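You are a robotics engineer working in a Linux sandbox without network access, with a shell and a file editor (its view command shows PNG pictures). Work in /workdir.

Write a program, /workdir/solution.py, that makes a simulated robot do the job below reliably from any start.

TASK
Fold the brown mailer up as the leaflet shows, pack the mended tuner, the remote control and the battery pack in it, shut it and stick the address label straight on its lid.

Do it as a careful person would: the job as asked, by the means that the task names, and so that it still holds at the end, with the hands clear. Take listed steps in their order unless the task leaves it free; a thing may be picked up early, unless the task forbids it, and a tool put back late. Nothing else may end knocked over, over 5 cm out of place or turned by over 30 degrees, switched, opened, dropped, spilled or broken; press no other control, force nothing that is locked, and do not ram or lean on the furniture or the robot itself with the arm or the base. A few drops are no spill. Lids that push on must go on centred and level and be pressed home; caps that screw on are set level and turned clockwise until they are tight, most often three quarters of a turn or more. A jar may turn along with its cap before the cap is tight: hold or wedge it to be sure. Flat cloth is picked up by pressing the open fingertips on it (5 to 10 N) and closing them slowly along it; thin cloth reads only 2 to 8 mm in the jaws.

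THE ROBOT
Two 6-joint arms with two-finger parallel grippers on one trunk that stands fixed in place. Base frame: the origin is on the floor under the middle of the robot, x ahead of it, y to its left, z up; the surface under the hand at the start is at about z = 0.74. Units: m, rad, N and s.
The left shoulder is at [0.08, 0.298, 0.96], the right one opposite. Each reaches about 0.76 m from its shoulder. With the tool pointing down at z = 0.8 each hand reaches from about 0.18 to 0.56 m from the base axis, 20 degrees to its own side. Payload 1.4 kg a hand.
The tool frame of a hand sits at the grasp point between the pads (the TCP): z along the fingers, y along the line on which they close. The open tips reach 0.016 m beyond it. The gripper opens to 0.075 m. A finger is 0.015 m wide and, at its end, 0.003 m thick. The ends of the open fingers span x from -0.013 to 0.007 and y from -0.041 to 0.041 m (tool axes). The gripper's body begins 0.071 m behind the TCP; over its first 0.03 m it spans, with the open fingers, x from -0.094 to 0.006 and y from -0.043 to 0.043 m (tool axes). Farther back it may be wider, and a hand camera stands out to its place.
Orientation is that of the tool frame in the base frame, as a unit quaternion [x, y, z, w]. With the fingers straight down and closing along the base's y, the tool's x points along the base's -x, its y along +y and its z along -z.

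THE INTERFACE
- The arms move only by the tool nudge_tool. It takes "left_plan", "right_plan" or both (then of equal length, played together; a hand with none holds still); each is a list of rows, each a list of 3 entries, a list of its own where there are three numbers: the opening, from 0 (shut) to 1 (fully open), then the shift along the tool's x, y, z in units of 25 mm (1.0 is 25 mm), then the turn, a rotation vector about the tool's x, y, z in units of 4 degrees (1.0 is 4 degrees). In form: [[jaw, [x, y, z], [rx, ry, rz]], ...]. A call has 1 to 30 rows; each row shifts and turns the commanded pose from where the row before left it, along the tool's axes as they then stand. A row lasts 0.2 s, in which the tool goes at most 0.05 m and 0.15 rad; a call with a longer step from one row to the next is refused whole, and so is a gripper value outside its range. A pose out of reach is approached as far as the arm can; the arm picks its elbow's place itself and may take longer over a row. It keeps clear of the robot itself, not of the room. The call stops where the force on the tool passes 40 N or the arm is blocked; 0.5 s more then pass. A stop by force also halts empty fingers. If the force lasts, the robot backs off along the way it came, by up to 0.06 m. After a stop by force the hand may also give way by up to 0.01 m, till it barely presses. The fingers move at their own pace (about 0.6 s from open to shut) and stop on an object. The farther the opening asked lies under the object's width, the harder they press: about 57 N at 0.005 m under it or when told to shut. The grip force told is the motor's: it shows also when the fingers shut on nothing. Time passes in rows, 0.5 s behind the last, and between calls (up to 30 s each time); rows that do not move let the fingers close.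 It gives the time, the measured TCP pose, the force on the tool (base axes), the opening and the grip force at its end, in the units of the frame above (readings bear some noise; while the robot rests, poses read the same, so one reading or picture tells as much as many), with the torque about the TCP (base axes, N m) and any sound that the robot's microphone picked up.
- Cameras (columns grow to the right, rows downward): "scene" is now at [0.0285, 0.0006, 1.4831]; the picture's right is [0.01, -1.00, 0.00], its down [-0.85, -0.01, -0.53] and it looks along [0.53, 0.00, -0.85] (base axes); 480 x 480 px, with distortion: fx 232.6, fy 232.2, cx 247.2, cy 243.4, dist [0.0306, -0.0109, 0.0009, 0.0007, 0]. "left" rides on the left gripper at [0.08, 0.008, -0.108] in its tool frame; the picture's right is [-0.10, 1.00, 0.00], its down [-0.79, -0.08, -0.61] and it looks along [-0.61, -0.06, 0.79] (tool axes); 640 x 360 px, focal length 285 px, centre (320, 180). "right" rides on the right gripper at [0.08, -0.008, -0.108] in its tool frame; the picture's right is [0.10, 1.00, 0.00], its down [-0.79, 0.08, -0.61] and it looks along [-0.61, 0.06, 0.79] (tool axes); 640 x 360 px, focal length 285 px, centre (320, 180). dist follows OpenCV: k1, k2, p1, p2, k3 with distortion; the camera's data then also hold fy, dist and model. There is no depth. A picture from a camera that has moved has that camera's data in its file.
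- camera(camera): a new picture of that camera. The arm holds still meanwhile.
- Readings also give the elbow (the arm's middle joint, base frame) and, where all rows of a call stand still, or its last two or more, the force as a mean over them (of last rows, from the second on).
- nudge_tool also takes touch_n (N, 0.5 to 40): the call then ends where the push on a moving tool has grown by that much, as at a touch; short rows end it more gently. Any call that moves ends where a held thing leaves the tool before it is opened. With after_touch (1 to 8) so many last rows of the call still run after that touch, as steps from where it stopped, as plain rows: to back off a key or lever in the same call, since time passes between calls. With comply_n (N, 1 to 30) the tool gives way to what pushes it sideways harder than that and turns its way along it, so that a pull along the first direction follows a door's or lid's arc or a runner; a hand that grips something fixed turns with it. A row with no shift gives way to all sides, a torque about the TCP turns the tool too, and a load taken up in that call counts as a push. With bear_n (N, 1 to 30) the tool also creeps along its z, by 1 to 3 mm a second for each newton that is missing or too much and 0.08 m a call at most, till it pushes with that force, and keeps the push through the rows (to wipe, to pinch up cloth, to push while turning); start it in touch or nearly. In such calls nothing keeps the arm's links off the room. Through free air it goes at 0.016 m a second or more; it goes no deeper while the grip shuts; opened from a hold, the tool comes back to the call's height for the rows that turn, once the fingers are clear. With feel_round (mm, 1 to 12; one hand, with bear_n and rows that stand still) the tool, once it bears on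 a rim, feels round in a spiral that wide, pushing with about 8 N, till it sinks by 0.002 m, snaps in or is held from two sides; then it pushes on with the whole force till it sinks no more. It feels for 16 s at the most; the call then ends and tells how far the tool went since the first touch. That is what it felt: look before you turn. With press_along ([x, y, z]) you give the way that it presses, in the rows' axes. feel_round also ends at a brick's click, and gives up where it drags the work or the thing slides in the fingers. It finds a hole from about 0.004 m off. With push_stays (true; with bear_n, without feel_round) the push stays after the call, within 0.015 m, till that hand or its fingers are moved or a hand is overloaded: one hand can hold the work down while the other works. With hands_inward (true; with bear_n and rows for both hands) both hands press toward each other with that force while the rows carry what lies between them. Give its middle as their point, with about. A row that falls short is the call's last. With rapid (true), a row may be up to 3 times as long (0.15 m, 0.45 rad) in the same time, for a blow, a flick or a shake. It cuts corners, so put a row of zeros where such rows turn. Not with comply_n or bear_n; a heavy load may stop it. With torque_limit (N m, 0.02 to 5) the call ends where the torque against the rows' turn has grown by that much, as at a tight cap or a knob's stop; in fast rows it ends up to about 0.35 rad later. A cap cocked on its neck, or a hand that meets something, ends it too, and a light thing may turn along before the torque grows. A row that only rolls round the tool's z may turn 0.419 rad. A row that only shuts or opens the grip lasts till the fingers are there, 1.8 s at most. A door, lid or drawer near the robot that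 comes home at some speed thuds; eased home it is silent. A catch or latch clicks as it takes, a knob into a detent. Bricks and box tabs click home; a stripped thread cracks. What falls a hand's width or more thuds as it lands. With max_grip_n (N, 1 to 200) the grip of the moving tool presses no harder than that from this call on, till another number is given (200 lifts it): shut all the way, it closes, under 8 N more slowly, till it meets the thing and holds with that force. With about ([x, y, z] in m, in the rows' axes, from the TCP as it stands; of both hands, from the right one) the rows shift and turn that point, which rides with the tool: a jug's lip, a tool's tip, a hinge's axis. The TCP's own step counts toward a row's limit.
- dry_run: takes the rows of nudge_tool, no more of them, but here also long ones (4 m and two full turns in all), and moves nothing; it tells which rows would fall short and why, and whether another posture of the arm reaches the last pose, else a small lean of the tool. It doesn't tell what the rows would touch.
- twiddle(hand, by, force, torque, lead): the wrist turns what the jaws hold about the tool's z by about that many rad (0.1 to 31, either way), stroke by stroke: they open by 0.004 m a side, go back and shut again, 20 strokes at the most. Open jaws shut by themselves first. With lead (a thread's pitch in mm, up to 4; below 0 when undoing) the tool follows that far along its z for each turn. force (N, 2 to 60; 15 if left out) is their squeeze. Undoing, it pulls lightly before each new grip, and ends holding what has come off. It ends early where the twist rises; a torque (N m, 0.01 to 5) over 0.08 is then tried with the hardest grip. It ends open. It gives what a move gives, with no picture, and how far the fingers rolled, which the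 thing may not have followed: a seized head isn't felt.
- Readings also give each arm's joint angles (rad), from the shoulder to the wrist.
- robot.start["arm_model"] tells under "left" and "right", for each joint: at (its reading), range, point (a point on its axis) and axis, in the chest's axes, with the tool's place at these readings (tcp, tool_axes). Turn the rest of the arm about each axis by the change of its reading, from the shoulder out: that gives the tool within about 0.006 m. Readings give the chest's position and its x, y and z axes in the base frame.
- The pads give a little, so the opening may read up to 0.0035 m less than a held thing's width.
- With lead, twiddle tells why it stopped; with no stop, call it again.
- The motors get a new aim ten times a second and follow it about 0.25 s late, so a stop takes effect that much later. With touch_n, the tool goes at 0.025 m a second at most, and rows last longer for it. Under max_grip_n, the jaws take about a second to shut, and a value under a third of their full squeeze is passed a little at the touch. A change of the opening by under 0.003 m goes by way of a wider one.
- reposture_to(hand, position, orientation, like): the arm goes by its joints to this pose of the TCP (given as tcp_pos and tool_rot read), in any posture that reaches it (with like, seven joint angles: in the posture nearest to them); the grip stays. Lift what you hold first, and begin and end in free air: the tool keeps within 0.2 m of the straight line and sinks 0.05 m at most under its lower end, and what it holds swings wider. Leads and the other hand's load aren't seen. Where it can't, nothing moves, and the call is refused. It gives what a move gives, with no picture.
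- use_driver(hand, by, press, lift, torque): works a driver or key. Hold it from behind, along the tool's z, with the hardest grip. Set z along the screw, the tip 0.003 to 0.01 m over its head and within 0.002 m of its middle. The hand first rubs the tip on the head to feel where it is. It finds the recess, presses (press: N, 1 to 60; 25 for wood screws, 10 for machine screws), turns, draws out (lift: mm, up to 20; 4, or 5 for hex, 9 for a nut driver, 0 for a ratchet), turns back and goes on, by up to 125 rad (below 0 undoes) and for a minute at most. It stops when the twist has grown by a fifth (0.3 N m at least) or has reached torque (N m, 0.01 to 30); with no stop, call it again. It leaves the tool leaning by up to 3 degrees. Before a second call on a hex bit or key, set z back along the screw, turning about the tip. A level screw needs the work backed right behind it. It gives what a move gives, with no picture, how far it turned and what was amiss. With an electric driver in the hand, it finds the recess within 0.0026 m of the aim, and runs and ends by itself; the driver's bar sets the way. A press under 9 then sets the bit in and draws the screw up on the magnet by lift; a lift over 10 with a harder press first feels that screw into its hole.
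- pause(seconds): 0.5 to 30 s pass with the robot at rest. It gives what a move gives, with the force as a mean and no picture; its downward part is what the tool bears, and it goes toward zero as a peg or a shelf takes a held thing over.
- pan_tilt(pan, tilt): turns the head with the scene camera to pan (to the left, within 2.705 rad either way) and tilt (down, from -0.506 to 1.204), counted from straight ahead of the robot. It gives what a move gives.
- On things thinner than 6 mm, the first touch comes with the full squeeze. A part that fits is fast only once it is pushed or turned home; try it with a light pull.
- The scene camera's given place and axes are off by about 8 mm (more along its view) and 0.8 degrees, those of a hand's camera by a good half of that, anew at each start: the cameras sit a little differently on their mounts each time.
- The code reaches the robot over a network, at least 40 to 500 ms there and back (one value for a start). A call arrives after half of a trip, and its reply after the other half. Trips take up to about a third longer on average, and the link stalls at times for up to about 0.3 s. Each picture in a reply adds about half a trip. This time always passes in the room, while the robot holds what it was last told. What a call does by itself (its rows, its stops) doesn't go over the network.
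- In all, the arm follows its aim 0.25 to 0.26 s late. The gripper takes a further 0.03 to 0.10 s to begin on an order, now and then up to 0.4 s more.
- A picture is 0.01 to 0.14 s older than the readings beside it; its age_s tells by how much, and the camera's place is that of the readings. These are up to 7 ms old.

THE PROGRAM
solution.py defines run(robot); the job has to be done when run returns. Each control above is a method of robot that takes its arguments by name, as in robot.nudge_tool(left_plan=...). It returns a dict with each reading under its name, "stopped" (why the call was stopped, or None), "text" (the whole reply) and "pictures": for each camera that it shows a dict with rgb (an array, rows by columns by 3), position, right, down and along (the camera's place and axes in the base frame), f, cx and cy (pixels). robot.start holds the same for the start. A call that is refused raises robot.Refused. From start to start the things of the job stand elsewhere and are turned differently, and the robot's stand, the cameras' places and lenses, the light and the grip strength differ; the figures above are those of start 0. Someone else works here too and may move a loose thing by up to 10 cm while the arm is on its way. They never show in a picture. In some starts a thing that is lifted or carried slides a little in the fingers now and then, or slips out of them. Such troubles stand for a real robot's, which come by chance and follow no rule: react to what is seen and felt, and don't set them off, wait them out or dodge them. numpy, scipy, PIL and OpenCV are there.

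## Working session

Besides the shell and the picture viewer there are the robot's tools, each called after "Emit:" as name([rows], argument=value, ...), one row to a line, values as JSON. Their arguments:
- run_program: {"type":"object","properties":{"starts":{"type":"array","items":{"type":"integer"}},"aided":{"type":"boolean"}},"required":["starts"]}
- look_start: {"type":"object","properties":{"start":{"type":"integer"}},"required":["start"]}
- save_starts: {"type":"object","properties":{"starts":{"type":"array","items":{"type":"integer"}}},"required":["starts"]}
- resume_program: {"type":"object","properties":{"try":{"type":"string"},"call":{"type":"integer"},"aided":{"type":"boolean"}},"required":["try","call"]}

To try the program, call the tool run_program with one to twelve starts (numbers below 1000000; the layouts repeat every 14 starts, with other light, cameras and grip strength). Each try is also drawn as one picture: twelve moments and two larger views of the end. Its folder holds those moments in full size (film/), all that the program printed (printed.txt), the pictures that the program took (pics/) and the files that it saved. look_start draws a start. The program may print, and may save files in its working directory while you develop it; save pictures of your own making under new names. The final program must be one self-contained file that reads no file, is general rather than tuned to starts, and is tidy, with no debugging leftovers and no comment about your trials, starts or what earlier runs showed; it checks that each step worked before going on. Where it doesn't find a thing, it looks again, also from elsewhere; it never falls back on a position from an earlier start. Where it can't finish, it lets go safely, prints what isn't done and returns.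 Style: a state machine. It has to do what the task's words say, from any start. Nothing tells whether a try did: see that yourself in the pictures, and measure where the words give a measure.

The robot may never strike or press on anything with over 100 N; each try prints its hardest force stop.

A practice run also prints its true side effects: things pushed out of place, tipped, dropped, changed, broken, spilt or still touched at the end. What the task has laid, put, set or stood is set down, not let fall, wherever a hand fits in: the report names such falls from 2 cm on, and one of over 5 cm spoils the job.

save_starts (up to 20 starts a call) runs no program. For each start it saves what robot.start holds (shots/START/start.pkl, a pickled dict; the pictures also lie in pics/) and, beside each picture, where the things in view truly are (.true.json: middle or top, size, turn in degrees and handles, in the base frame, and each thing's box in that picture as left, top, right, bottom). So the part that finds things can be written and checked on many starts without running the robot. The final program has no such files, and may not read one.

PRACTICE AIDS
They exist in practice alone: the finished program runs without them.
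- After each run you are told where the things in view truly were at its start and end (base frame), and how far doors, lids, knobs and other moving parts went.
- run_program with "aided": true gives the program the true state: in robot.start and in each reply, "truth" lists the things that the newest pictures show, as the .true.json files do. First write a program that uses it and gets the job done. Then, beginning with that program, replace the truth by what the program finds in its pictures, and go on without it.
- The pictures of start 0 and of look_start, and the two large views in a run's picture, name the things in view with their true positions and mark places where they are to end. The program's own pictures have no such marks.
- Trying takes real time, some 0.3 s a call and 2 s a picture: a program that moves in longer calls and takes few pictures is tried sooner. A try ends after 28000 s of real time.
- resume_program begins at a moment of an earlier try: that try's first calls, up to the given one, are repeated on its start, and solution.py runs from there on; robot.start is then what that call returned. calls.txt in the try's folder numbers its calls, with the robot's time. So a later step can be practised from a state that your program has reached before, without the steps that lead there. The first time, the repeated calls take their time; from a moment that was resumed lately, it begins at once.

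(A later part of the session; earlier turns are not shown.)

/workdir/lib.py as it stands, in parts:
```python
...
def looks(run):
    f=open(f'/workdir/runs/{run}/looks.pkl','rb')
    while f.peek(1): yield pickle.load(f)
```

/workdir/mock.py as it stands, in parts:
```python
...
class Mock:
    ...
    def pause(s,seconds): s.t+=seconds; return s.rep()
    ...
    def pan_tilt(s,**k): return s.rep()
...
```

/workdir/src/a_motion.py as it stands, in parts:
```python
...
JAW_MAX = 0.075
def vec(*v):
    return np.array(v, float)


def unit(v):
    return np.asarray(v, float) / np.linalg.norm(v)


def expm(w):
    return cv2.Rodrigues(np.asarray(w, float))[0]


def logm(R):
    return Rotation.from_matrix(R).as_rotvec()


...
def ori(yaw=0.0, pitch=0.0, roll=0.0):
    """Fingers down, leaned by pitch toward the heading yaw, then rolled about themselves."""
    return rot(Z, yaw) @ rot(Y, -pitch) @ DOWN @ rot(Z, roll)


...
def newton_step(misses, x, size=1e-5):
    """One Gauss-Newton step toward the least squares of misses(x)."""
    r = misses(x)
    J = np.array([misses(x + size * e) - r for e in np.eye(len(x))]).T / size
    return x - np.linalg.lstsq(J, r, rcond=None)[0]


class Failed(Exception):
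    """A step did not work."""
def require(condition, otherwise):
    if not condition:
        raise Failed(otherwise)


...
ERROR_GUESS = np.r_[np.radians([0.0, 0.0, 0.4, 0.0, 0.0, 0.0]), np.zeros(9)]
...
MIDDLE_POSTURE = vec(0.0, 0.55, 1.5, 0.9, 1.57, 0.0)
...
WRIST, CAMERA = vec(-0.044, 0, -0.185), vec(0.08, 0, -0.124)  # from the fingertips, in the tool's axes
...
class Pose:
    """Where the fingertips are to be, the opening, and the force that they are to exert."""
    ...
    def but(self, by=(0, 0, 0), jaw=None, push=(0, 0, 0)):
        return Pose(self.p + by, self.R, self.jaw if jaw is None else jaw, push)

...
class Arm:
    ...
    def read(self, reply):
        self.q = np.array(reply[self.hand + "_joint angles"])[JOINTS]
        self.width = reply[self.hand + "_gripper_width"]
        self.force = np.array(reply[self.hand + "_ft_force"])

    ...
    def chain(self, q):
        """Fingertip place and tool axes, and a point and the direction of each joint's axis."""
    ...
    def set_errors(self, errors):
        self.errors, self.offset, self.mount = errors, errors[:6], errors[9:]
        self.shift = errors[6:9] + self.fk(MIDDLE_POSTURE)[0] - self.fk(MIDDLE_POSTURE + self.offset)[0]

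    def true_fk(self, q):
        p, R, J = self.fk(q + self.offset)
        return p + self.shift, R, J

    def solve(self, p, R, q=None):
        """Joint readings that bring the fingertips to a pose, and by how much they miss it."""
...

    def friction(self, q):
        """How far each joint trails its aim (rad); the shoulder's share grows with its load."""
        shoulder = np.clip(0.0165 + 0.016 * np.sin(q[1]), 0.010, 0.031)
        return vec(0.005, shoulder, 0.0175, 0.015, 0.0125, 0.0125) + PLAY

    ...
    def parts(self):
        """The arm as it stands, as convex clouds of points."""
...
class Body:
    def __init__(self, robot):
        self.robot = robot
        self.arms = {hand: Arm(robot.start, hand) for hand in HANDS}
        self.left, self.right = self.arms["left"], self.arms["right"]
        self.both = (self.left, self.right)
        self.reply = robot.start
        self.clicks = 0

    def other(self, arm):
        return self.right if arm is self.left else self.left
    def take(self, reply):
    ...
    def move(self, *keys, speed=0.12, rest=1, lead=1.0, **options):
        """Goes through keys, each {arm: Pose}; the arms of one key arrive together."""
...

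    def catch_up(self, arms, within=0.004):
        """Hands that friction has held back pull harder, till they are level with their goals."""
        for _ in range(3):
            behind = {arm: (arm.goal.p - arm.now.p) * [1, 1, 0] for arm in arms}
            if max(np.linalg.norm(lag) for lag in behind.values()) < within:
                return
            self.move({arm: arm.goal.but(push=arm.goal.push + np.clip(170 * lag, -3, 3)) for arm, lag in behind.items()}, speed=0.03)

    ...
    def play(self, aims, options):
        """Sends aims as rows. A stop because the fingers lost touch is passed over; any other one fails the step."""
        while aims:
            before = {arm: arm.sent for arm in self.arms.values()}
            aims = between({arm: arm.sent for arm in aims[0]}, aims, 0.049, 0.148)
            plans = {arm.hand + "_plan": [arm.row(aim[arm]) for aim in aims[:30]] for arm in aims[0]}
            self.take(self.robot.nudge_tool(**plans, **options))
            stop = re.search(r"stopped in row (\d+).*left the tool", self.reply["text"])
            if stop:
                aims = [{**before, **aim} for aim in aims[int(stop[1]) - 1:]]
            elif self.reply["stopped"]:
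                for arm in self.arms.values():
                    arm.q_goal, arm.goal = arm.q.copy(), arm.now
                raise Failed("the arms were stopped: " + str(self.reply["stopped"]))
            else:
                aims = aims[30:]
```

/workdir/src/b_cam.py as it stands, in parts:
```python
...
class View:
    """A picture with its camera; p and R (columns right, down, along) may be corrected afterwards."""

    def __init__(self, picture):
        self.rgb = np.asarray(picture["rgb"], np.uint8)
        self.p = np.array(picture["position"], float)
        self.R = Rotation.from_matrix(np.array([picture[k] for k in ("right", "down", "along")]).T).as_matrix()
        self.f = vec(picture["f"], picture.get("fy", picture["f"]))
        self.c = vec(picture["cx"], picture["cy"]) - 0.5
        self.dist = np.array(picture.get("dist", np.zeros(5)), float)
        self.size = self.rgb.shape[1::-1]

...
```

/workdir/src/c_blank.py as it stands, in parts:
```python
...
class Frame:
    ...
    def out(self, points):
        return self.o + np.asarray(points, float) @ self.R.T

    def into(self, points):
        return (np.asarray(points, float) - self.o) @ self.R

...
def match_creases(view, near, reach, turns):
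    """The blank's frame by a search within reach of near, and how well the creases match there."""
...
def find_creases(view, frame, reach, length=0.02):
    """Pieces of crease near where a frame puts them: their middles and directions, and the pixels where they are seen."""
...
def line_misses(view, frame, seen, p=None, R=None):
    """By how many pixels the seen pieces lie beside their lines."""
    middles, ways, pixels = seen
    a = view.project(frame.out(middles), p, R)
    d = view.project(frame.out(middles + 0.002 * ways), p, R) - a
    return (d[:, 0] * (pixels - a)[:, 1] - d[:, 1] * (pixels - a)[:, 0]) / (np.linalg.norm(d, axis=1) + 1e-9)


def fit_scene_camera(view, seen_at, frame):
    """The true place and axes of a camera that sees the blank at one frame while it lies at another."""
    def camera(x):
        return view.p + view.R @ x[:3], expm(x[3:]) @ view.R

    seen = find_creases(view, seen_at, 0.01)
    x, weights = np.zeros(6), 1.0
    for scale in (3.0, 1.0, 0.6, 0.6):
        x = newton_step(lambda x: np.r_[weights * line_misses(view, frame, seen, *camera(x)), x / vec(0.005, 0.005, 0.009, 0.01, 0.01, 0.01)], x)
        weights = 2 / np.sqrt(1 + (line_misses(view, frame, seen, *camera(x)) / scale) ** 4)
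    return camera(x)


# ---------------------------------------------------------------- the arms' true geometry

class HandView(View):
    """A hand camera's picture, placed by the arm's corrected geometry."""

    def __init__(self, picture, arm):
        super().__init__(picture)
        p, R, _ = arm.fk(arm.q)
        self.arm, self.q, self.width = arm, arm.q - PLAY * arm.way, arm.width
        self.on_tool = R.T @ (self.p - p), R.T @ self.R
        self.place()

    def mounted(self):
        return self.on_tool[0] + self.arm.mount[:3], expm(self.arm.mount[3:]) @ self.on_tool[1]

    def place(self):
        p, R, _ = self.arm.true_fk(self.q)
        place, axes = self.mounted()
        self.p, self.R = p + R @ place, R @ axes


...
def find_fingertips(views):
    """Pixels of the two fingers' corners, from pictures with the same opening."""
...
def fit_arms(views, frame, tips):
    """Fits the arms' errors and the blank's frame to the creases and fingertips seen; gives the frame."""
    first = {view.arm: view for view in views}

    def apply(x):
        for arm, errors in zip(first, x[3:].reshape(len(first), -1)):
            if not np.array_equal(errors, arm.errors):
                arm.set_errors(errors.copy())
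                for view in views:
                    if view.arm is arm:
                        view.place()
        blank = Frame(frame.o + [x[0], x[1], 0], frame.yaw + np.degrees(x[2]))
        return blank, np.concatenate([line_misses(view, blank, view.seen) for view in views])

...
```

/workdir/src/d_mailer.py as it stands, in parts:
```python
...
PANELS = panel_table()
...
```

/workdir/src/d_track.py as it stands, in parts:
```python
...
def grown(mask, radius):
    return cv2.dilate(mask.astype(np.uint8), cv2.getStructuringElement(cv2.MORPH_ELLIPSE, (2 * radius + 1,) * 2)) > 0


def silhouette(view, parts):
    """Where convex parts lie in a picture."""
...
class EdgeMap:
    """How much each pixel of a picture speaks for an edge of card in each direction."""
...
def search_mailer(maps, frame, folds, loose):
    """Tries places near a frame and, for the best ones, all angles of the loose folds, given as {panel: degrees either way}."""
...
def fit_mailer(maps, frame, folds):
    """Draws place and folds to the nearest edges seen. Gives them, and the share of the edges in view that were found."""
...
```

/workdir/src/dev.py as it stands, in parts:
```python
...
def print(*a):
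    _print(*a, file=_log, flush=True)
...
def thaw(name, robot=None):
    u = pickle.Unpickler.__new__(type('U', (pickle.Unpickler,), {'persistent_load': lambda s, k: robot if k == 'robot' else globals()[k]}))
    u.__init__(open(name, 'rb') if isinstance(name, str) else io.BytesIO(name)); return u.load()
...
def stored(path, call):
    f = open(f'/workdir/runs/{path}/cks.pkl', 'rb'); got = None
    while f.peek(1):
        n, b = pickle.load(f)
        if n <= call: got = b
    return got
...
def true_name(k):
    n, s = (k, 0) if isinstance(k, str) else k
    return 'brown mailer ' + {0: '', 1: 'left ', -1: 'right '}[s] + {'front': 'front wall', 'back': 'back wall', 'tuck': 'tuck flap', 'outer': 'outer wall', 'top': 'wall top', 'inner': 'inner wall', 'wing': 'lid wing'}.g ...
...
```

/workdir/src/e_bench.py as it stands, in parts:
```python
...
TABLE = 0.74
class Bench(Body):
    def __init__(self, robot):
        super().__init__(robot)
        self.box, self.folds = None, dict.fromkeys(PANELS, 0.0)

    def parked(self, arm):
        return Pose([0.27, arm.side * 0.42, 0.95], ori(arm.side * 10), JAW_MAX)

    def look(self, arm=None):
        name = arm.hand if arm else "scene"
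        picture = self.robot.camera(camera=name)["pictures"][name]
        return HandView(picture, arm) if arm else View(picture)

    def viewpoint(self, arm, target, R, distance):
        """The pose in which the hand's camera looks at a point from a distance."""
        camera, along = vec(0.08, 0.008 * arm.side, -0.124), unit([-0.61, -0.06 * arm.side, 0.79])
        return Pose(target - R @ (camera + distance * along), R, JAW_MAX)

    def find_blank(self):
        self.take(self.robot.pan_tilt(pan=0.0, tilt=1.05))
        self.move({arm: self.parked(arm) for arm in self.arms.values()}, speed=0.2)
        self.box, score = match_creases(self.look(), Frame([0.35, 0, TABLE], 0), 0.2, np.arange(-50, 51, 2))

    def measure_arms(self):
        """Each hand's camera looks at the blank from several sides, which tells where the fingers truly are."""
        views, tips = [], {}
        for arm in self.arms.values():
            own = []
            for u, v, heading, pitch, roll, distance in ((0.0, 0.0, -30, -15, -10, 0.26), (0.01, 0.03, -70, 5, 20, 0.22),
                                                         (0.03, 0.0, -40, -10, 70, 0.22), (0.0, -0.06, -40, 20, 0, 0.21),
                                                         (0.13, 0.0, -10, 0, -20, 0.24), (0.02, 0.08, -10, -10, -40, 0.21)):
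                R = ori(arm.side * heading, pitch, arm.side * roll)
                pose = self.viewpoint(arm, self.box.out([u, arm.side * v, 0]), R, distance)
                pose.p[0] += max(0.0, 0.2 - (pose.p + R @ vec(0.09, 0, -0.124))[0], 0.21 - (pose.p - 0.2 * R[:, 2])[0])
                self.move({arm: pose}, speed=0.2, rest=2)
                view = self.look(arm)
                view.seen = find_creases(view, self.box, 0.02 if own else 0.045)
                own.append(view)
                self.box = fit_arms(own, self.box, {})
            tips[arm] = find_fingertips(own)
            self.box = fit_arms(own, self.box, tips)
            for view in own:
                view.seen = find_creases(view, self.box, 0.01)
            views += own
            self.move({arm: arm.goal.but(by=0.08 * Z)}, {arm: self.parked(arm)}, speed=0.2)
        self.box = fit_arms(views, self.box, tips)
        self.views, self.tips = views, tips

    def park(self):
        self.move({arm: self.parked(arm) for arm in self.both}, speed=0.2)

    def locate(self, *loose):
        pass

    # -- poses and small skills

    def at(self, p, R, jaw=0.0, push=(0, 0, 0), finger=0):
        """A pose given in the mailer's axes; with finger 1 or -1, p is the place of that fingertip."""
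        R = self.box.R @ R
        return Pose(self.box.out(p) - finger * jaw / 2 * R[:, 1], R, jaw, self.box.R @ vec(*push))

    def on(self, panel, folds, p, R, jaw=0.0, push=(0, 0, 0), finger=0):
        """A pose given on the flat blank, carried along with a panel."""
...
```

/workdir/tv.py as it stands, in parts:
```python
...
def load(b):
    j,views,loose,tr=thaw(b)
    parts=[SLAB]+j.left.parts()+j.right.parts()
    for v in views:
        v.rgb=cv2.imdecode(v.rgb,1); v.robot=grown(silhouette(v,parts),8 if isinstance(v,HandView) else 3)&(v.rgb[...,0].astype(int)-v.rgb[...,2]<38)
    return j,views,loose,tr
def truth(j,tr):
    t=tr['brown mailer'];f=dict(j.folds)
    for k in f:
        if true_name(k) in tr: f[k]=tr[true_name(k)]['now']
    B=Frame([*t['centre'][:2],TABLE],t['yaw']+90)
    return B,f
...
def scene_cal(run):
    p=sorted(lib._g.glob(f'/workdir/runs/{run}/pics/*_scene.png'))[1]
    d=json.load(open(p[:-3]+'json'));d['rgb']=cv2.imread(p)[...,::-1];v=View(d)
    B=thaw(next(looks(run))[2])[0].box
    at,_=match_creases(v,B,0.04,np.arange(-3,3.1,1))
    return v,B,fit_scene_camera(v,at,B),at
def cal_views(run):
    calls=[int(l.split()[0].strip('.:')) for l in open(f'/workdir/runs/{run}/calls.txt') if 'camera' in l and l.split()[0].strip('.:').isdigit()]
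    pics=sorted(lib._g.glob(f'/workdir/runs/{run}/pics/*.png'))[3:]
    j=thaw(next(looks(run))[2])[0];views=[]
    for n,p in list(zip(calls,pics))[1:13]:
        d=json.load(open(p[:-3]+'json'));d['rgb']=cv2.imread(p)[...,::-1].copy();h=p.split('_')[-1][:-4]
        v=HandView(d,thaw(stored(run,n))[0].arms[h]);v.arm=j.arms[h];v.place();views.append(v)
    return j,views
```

```bash
cd /workdir; python3 - <<'E'
s=open('/workdir/src/c_blank.py').read()
a=s.index('def fit_scene_camera'); b=s.index("# ---------------------------------------------------------------- the arms' true")
s=s[:a]+'''def read_blank(view, frame):
    """Places a view's camera by the creases of the blank that it shows, and keeps those. Tells whether they agree well."""
    p, R = view.p, view.R

    def camera(x):
        return p + x[:3], expm(x[3:]) @ R

    x, shown = np.zeros(6), match_creases(view, frame, 0.04, np.arange(-8, 9, 2))[0]
    for reach in (0.012, 0.006, 0.004):
        seen, weights = find_creases(view, shown, reach), 1.0
        if len(seen[0]) < 12:
            return False
        for scale in (10.0, 4.0, 2.0, 1.5):
            x = newton_step(lambda x: np.r_[weights * line_misses(view, frame, seen, *camera(x)), x / np.repeat(view.doubt, 3)], x)
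            missed = line_misses(view, frame, seen, *camera(x))
            weights = 1 / np.sqrt(1 + (missed / scale) ** 4)
        (view.p, view.R), shown = camera(x), frame
    fitting = np.abs(missed) < 2
    view.seen = [column[fitting] for column in seen]
    return fitting.sum() >= 20 and fitting.mean() > 0.75


'''+s[b:]
s=s.replace('''    """A hand camera's picture, placed by the arm's corrected geometry."""
''','''    """A hand camera's picture, placed by the arm's corrected geometry."""
    doubt = (0.015, 0.06)
''')
s=s.replace('''gives the frame."""
    first = {view.arm: view for view in views}
''','''gives the frame."""
    first = {view.arm: view for view in views}
    for view in views:
        view.place()
''')
open('/workdir/src/c_blank.py','w').write(s)
s=open('/workdir/src/b_cam.py').read()
s=s.replace('''may be corrected afterwards."""
''','''may be corrected afterwards."""
    doubt = (0.008, 0.012)  # m, rad by which they may be off
''')
open('/workdir/src/b_cam.py','w').write(s)
s=open('tv.py').read()
a=s.index("    at,_=match_creases(v,B,0.04");b=s.index("def cal_views")
open('tv.py','w').write(s[:a]+"    assert read_blank(v,B)\n    return v.p,v.R\n"+s[b:])
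E
cat > /tmp/t.py <<'E'
import sys; sys.path.insert(0,'/workdir')
from tv import *
for r in ('083_start0','080_start0','083_start5','083_start9','083_start12','082_start10','081_start6'):
    j,views=cal_views(r);B=thaw(stored(r,4))[0].box;T=thaw(stored(r,4))[1]['brown mailer'];t=time.time();good=[];tips={};s=''
    for a in j.both:
        a.set_errors(ERROR_GUESS);own=[]
        for v in views:
            if v.arm is not a: continue
            v.place();ok=read_blank(v,B);s+=f" {len(getattr(v,'seen',[[]])[0])}{'' if ok else '!'}"
            if ok: own.append(v);B=fit_arms(own,B,{})
        tips[a]=find_fingertips([v for v in views if v.arm is a]);good+=own
    B=fit_arms(good,B,tips)
    print(r,s,[round(float(np.median(abs(line_misses(v,B,v.seen)))),1) for v in good],((B.o[:2]-T['centre'][:2])*1e3).round(1),round(B.yaw-90-T['yaw'],1),round(time.time()-t),[np.degrees(a.offset).round(1) for a in j.both])
E
python3 /tmp/t.py
```

```text
083_start0  31 35 31 26 33 37 54 36 47 18! 40 26 [0.5, 0.7, 0.6, 0.6, 0.9, 0.6, 0.9, 5.8, 22.6, 13.8, 18.3] [0.8 1.9] 1.2 6 [array([-0.6,  0. ,  0.7, -0.7,  0.9, -0. ]), array([ 0. , -0.8,  0.2, -4.8,  2.1, -0.5])]
080_start0  34 36 31 26 32 37 58 34 52 37 40 30 [0.9, 0.6, 0.5, 0.8, 1.0, 0.5, 1.1, 6.1, 15.8, 8.6, 19.3, 9.2] [1.3 1.3] 1.2 6 [array([-0.7,  0.1,  0.6, -0.8,  0.9, -0.1]), array([ 0.1, -0.5,  0.4, -4.7,  2.2, -1.1])]
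083_start5  37 38 37 34 38 39 50 38 39 45 41 33 [0.4, 1.1, 0.5, 1.2, 1.0, 1.9, 0.7, 0.5, 0.7, 1.0, 1.0, 1.5] [-1.7 -0.5] -0.0 4 [array([ 0.2,  0.1,  0.3, -2.9,  1. , -1.5]), array([ 0.4, -0.5,  0.5, -0.5,  0.7,  4.5])]
083_start9  38 38 35 43 36 32 35 32 37 28 34 33 [1.1, 0.9, 0.6, 0.9, 1.4, 1.6, 0.5, 0.8, 0.6, 1.2, 1.7, 1.0] [-3.1  0.9] -0.5 4 [array([ 0.4, -0.4,  0.8, -1.7,  0.9, -0.4]), array([ 0.4, -0. ,  0.5,  0.7,  0.1, -0.5])]
083_start12  36 40 35 42 36 41 37 34 36 29 35 35 [0.8, 0.6, 0.6, 2.2, 1.6, 2.5, 0.7, 0.6, 0.6, 1.5, 1.2, 1.1] [-2.3 -0.1] -0.4 4 [array([-0.1,  0.1,  0.6, -3. , -1.4, -3.1]), array([ 0.9, -0.4,  0.5,  1.3,  3.9,  0. ])]
082_start10  29 35 34 30 35 38 41 38 37 45 38 31 [0.5, 0.7, 0.7, 1.3, 1.2, 0.6, 0.6, 0.4, 0.5, 0.9, 15.1, 17.6] [-1.7 -1.1] 0.1 4 [array([ 0.2,  0.2,  0.6,  0.8,  1.2, -2.5]), array([ 0.3, -0.1,  0.8,  1.7, -0. , -0.9])]
081_start6  34 38 35 33 36 35 40 32 27 39 32 28 [0.8, 0.6, 0.6, 1.4, 0.7, 0.8, 1.0, 0.8, 2.0, 0.8, 0.5, 8.6] [-2.2 -0.4] 0.3 4 [array([-0.5,  0.1,  0.3, -1.1, -2.1,  3.6]), array([ 0.2, -0.2,  0.5, -4.4,  1.3, -1. ])]
```

```bash
cd /workdir; sed -n '9,20p' runs/082_start10/log.txt | cut -c1-100; cat > /tmp/t.py <<'E'
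import sys; sys.path.insert(0,'/workdir')
from tv import *
for r in ('083_start0','082_start10','081_start6'):
    j,views=cal_views(r);print(r)
    for v in views[6:]:
        p,R=v.p,v.R;ok=read_blank(v,j.box);ax=v.arm.chain(v.q)[3]
        w=np.degrees(logm(v.R@R.T))
        print(ok,((v.p-p)*1e3).round(),w.round(1),'J456',np.linalg.solve(ax[3:].T,w).round(1),np.degrees(v.q).round(),'tip z',round((v.arm.true_fk(v.q)[0][2]-TABLE)*1e3),(v.on_tool[0]*1e3).round())
E
python3 /tmp/t.py
```

```text
#17 measure_arms+11: (368,23)y18  | re(-2,0,-1)F(-5,-3,-1)
#19 measure_arms+11: (368,23)y18  | re(-1,0,-2)F(4,2,-1)
#21 measure_arms+11: (368,23)y18  | re(-2,-1,-5)F(-8,-5,-1)
#23 measure_arms+11: (368,23)y18  | re(-1,0,-3)F(4,3,-2)
   !! miss right 19 [42 72 24 82 91 57]
#25 measure_arms+11: (368,23)y18  | re(0,2,-1)F(-4,-1,0)
#27 measure_arms+11: (368,23)y18  | re(4,-1,1)F(6,2,0)
#29 measure_arms+21: (368,23)y18  | re(-2,1,0)F(-2,2,-2)
## square_blank call 30 t 68
#31 drag+12: (368,23)y18  | le(1,-2,1)F(-3,2,1) re(-2,0,-2)F(-4,-1,1)
#35 drag+14: (368,23)y18  | le(-6,4,-5)F(-1,0,1) re(-5,1,-6)F(2,0,1)
#36 drag+15: (368,23)y18  | le(-4,2,2)F(-1,1,10) re(-2,2,0)F(-3,-1,8)
083_start0
True [-1. -6.  8.] [1.9 0.5 0.3] J456 [-1.1 -1.6 -0.4] [50. 67. 31. 84. 84. 32.] tip z 95 [  79.   -9. -123.]
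True [ 2. -3.  3.] [0.2 0.5 0.2] J456 [ 0.2 -0.5 -0.2] [ 44.  64.  48.  67.  87. -47.] tip z 39 [  80.   -8. -123.]
False [15. 24. -4.] [-1.3  0.4  0.1] J456 [ 1.2  0.6 -0.1] [ 47.  75.  22.  84.  87. -68.] tip z 65 [  81.   -8. -123.]
True [  0. -12.   5.] [1.1 2.  1. ] J456 [ 0.1 -2.4 -0.5] [57. 49. 85. 33. 94. 19.] tip z 12 [  80.   -8. -123.]
False [19.  2. -3.] [ 0.7 -0.2 -0.4] J456 [-0.7 -0.2  0.5] [47. 74. 22. 64. 90. 62.] tip z 75 [  79.   -7. -125.]
True [ -3. -16.   5.] [1.9 0.9 0.4] J456 [-0.5 -2.  -0.6] [38. 79. 23. 84. 84. 72.] tip z 29 [  79.   -8. -123.]
082_start10
True [-2.  2.  0.] [-0.1 -0.5 -0.1] J456 [-0.3  0.4  0.2] [45. 56. 55. 83. 86. 24.] tip z 99 [  80.   -8. -123.]
True [-0.  0.  1.] [-0.2 -0.1  0. ] J456 [ 0.   0.2 -0. ] [ 40.  40.  92.  41.  87. -49.] tip z 40 [  81.   -8. -123.]
True [-1.  0.  1.] [-0.2 -0.3 -0.1] J456 [-0.1  0.3  0.1] [ 44.  70.  36.  82.  89. -66.] tip z 45 [  80.   -8. -127.]
True [-2.  1.  0.] [-0.5 -0.2  0. ] J456 [ 0.3  0.4 -0.2] [ 56.  36. 107.  16.  95.  16.] tip z 18 [  81.   -8. -123.]
True [-9. -6. -7.] [-1.   0.6 -0. ] J456 [1.1 0.4 0. ] [43. 76. 19. 81. 91. 58.] tip z 66 [  81.   -9. -122.]
True [3. 3. 5.] [ 1.  -2.  -0.1] J456 [-2.2  0.3  0.1] [34. 53. 69. 64. 86. 67.] tip z 47 [  80.   -8. -123.]
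081_start6
True [-1.  8.  0.] [-1.  -0.2 -0.3] J456 [0.7 0.7 0.5] [53. 51. 65. 78. 84. 32.] tip z 93 [  79.   -8. -123.]
True [-5.  0.  3.] [-0.6 -1.1 -0.4] J456 [-0.3  1.2  0.4] [ 47.  34. 103.  43.  87. -43.] tip z 48 [  80.   -9. -123.]
True [-7.  1.  4.] [-0.8 -1.6 -0.1] J456 [-0.5  1.6  0.5] [ 49.  62.  51.  81.  87. -60.] tip z 55 [  80.   -9. -122.]
True [-3.  3.  3.] [-0.9  0.1 -0.2] J456 [0.8 0.5 0.1] [55. 40. 98. 26. 93. 15.] tip z 23 [  80.   -8. -123.]
True [1. 2. 1.] [-0.2  0.4 -0.4] J456 [ 0.4 -0.2  0.3] [47. 69. 32. 82. 89. 58.] tip z 73 [  80.   -9. -121.]
True [7. 1. 2.] [ 0.4  0.  -0.4] J456 [-0.3 -0.4  0.3] [40. 47. 83. 65. 84. 71.] tip z 46 [  79.   -5. -125.]
```

```bash
cd /workdir
python3 - <<'E'
s=open('/workdir/src/a_motion.py').read()
s=s.replace('''        self.clicks = 0

''','''        self.clicks, self.still = 0, False

''',1)
s=s.replace('''    def catch_up(self''','''    def settle(self):
        """Waits till the arms have stopped swinging."""
        for _ in range(5):
            if self.still:
                return
            before = [arm.q for arm in self.both]
            self.take(self.robot.pause(seconds=0.5))
            self.still = np.allclose(before, [arm.q for arm in self.both], atol=0.0065)

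    def catch_up(self''')
s=s.replace('''        while aims:
            before''','''        self.still = False
        while aims:
            before''')
s=s.replace('''    def friction(self, q):''','''    def reaches(self, pose):
        """Whether the hand can take a pose, clear of the beam that carries the arms."""
        wrist, camera = pose.p + pose.R @ WRIST, pose.p + pose.R @ CAMERA
        return wrist[0] > 0.215 and camera[0] > 0.19 and self.solve(pose.p, pose.R, self.facing(pose.p))[1] < 0.001

    def facing(self, p):
        """The middle posture, turned toward a point."""
        return MIDDLE_POSTURE + np.radians([self.bearing(p), 0, 0, 0, 0, 0])

    def bearing(self, p):
        return np.degrees(np.arctan2(p[1] - self.points[0, 1], p[0] - self.points[0, 0]))

    def friction(self, q):''')
open('/workdir/src/a_motion.py','w').write(s)
s=open('/workdir/src/e_bench.py').read()
a=s.index("    def parked(self");b=s.index("    # -- poses and small skills")
s=s[:a]+'''    def parked(self, arm):
        return Pose([0.25, arm.side * 0.5, 0.95], ori(arm.side * 25), JAW_MAX)

    def park(self):
        self.move({arm: self.parked(arm) for arm in self.both}, speed=0.2)

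    def look(self, arm=None):
        """A picture from a hand or from the head, with the robot's own parts marked."""
        self.settle()
        name = arm.hand if arm else "scene"
        picture = self.robot.camera(camera=name)["pictures"][name]
        view = HandView(picture, arm) if arm else View(picture)
        if self.head and not arm:
            view.p, view.R = self.head
        grey = view.rgb[..., 0] < 1.5 * view.rgb[..., 2] + 10
        view.robot = grown(silhouette(view, [SLAB] + self.left.parts() + self.right.parts()), 8 if arm else 3) & grey
        return view

    def viewpoint(self, arm, target, turn, pitch, roll, distance):
        """A pose in which the hand's camera looks at a point, pitched no further than the arm needs."""
        for more in range(0, 60, 5):
            R = ori(arm.bearing(target) + arm.side * turn, pitch + more, arm.side * roll)
            pose = Pose(target - R @ (CAMERA + distance * unit([-0.61, 0, 0.79])), R, JAW_MAX)
            pose.p += [max(0, 0.2 - (pose.p + R @ CAMERA)[0], 0.22 - (pose.p + R @ WRIST)[0]), 0, max(0, target[2] + 0.05 - pose.p[2])]
            if arm.reaches(pose):
                break
        return pose

    def find_blank(self):
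        """The head looks for the flat blank; gives its picture."""
        self.park()
        for pan, tilt in ((0.0, 1.05), (0.15, 1.15), (-0.15, 0.95)):
            self.take(self.robot.pan_tilt(pan=pan, tilt=tilt))
            self.head, self.still = None, False
            view = self.look()
            self.box = match_creases(view, Frame([0.35, 0, TABLE], 0), 0.2, np.arange(-50, 51, 2))[0]
            if read_blank(view, self.box):
                return view
        raise Failed("the flat mailer is not to be seen")

    def measure_arms(self):
        """Each hand's camera looks at the blank from several sides, which tells where the fingers truly are."""
        read, tips = [], {}
        for arm in self.both:
            views, nearer = [], min(0, 0.4 * arm.side * self.box.o[1]) * vec(1, -arm.side, 0)
            for u, v, *outlook in ((0.0, 0.0, 15, -15, -10, 0.26), (0.01, 0.03, -25, 5, 20, 0.22), (0.03, 0.0, 5, -10, 70, 0.22),
                                   (0.0, -0.05, 5, 20, 0, 0.23), (0.11, 0.02, 25, 0, -20, 0.24), (0.02, 0.08, 30, -10, -40, 0.21)):
                self.move({arm: self.viewpoint(arm, self.box.out([u, arm.side * v, 0]) + nearer, *outlook)}, speed=0.18)
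                views.append(self.look(arm))
                if read_blank(views[-1], self.box):
                    read.append(views[-1])
                    self.box = fit_arms([view for view in read if view.arm is arm], self.box, {})
            tips[arm] = find_fingertips(views)
            self.move({arm: arm.goal.but(by=0.08 * Z)}, {arm: self.parked(arm)}, speed=0.2)
        require(read, "the hands' cameras do not find the mailer")
        self.box = fit_arms(read, self.box, tips)
        agreeing = [view.arm for view in read if np.median(np.abs(line_misses(view, self.box, view.seen))) < 3]
        require(min(map(agreeing.count, self.both)) >= 5, "the hands' pictures of the mailer do not agree")

    def locate(self, *loose):
        pass

'''+s[b:]
s=s.replace("self.box, self.folds = None, dict.fromkeys(PANELS, 0.0)","self.head, self.box, self.folds = None, None, dict.fromkeys(PANELS, 0.0)")
open('/workdir/src/e_bench.py','w').write(s)
s=open('tv.py').read()
s=s.replace("(v.rgb[...,0].astype(int)-v.rgb[...,2]<38)","(v.rgb[...,0]<1.5*v.rgb[...,2]+10)")
s+='''
def prepared(run):
    c=f'/tmp/cal_{run}.pkl'
    if not os.path.exists(c):
        j=thaw(next(looks(run))[2])[0]
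        pickle.dump(getattr(j,'head',None) or scene_cal(run),open(c,'wb'))
    head=pickle.load(open(c,'rb'))
    for n,tag,b in looks(run):
        j,views,loose,tr=load(b);views[2].p,views[2].R=head;B,f=truth(j,tr);B=Frame(B.o+[*j.bias[0],0],B.yaw)
        yield n,tag,j,views,loose,tr,B,f
def track(j,M,loose):
    loose={k:(12 if k in('back','front') else 32) for k in loose} if not isinstance(loose,dict) else loose
    B,f=search_mailer(M,j.box,j.folds,loose)
    return fit_mailer(M,B,f)
'''
open('tv.py','w').write(s)
E
cat > te.py <<'E'
"""te.py RUN... : tracker against truth"""
from tv import *
cv2.setNumThreads(1)
for r in sys.argv[1:]:
    E=[];t=time.time()
    for n,tag,j,views,loose,tr,T,tf in prepared(r):
        B,f,q=track(j,[EdgeMap(v) for v in views],loose)
        e=np.r_[T.into(B.o)[:2]*1e3,B.yaw-T.yaw];p=np.r_[T.into(j.box.o)[:2]*1e3,j.box.yaw-T.yaw];E.append(np.r_[e,q])
        fe={k:(round(j.folds[k]),round(f[k]),round(tf[k])) for k in f if true_name(k) in tr and (k in loose and abs(f[k]-tf[k])>(3 if k in('back','front') else 7))}
        if np.abs(e*[1,1,2]).max()>4 or fe: print(' ',n,tag,'err',e.round(1),'prior',p.round(),'q',round(q,2),'tilt',tr['brown mailer']['tilt'],fe or '')
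    E=np.array(E);print(r,len(E),'median',np.median(abs(E),0).round(2),'minq',E[:,3].min().round(2),'s/look',round((time.time()-t)/len(E),2))
E
export OMP_NUM_THREADS=1 OPENBLAS_NUM_THREADS=1; python3 te.py 083_start9 > /tmp/o1 2>&1 & python3 te.py 081_start6 > /tmp/o2 2>&1; wait; cat /tmp/o1 /tmp/o2
```

```text
  96 raise_front_wall+15 err [1.3 0.2 0.2] prior [15.  2.  1.] q 0.41 tilt 1 {'back': (84, 79, 75)}
  124 fold_ear+8 err [ 1.9 -0.4 -0.5] prior [ 0.  0. -0.] q 0.45 tilt 0 {'back': (70, 73, 70)}
  134 hold_right_ears+6 err [ 2.3  0.5 -0.6] prior [ 0.  0. -0.] q 0.4 tilt 0 {'back': (70, 72, 69)}
  143 square_back_wall+8 err [ 2.7  0.8 -0.1] prior [ 1. -1. -0.] q 0.4 tilt 0 {'back': (69, 68, 64)}
  148 square_back_wall+14 err [ 0.8 -2.   0.4] prior [ 3. -2. -2.] q 0.41 tilt 0 {'back': (89, 88, 85)}
  156 square_back_wall+14 err [ 2.3  1.4 -0.2] prior [ 2. -2. -1.] q 0.4 tilt 1 {'back': (86, 91, 88)}
  163 square_back_wall+23 err [ 0.2  3.  -0.4] prior [ 1. -0. -0.] q 0.39 tilt 0 {'back': (88, 91, 88)}
  168 fold_ear+8 err [-0.3  2.6 -0.3] prior [ 0.  0. -0.] q 0.4 tilt 0 {'back': (88, 92, 88)}
  180 fold_ear+8 err [-1.2  0.4  0. ] prior [ 0.  0. -0.] q 0.42 tilt 0 {'back': (88, 93, 89)}
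  190 fold_ear+8 err [2. 1. 0.] prior [ 0.  0. -0.] q 0.39 tilt 0 {'back': (89, 92, 89)}
  304 leave_walls+3 err [ 6.7  3.8 -0.8] prior [-0. 11. -5.] q 0.33 tilt 0 
083_start9 41 median [0.94 0.68 0.29 0.39] minq 0.27 s/look 0.36
  62 bend_wing+5 err [3.6 0.2 0.5] prior [0. 0. 0.] q 0.41 tilt 0 {('wing', 1): (0, -26, 0)}
  111 raise_front_wall+15 err [ 1.  -4.4  1.4] prior [11.  0. -1.] q 0.37 tilt 2 
  159 square_back_wall+8 err [ 0.5 -4.9  1.2] prior [ 5. -4. -2.] q 0.37 tilt 0 
  181 fold_ear+13 err [ 2.2 -5.9  1.4] prior [ 1. -0.  0.] q 0.38 tilt 0 
  195 raise_side+9 err [ 0.1  6.  -0.2] prior [ 0.  0. -1.] q 0.35 tilt 0 
  227 change_sides+3 err [14.7 -1.6  1.8] prior [-0. -1.  0.] q 0.27 tilt 0 
  247 fold_ear+13 err [20.9  2.   2.6] prior [0. 0. 0.] q 0.25 tilt 0 {('front ear', -1): (88, 88, 96)}
  257 fold_ear+13 err [13.2  3.3 -2.4] prior [-1.  0.  0.] q 0.24 tilt 0 
  267 raise_side+14 err [20.3  5.7 -1.2] prior [  7. -14.   1.] q 0.27 tilt 0 {('outer', -1): (38, 22, 31)}
  273 roll_side+16 err [13.6  1.3  1.2] prior [-1.  1.  0.] q 0.27 tilt 0 
  284 latch_side+3 err [-2.6 -5.  -1.1] prior [ 0.  0. -1.] q 0.44 tilt 0 
  294 leave_walls+3 err [3.9 1.5 3.8] prior [-18.  11.   7.] q 0.25 tilt 0 
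081_start6 39 median [1.27 1.45 0.83 0.39] minq 0.24 s/look 0.32
```

```bash
cd /workdir; ls; ls src old; wc -l src/[a-z]_*.py src/dev.py; cat build.sh
```

```text
build.sh
clear.py
crop.py
ends.sh
last.sh
lg.sh
lib.py
mock.py
mont.py
old
pics
reach.py
runs
shots
solution.py
src
start0
t_cal.py
t_cal2.py
t_cal3.py
t_cal4.py
t_dry.py
t_rect.py
t_scene.py
te.py
tv.py
v
old:
e_job.py
exp1.py
exp10.py
exp11.py
exp12.py
exp13.py
exp14.py
exp15.py
exp16.py
exp17.py
exp18.py
exp19.py
exp2.py
exp20.py
exp21.py
exp22.py
exp23.py
exp24.py
exp25.py
exp26.py
exp27.py
exp28.py
exp29.py
exp3.py
exp30.py
exp31.py
exp32.py
exp33.py
exp34.py
exp35.py
exp36.py
exp37.py
exp38.py
exp39.py
exp4.py
exp40.py
exp41.py
exp42.py
exp43.py
exp44.py
exp45.py
exp46.py
exp47.py
exp48.py
exp49.py
exp5.py
exp50.py
exp51.py
exp52.py
exp53.py
exp54.py
exp6.py
exp7.py
exp8.py
exp9.py
f_sides.py
g_lid.py

src:
a_motion.py
b_cam.py
c_blank.py
d_mailer.py
d_track.py
dev.py
e_bench.py
exp60.py
exp61.py
exp62.py
exp63.py
g_walls.py
h_sides.py
kin.py
z_machine.py
  336 src/a_motion.py
   44 src/b_cam.py
  243 src/c_blank.py
   50 src/d_mailer.py
  186 src/d_track.py
  139 src/e_bench.py
  158 src/g_walls.py
  200 src/h_sides.py
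    8 src/z_machine.py
  127 src/dev.py
 1491 total
cat src/[a-z]_*.py src/dev.py src/$1.py > solution.py
```

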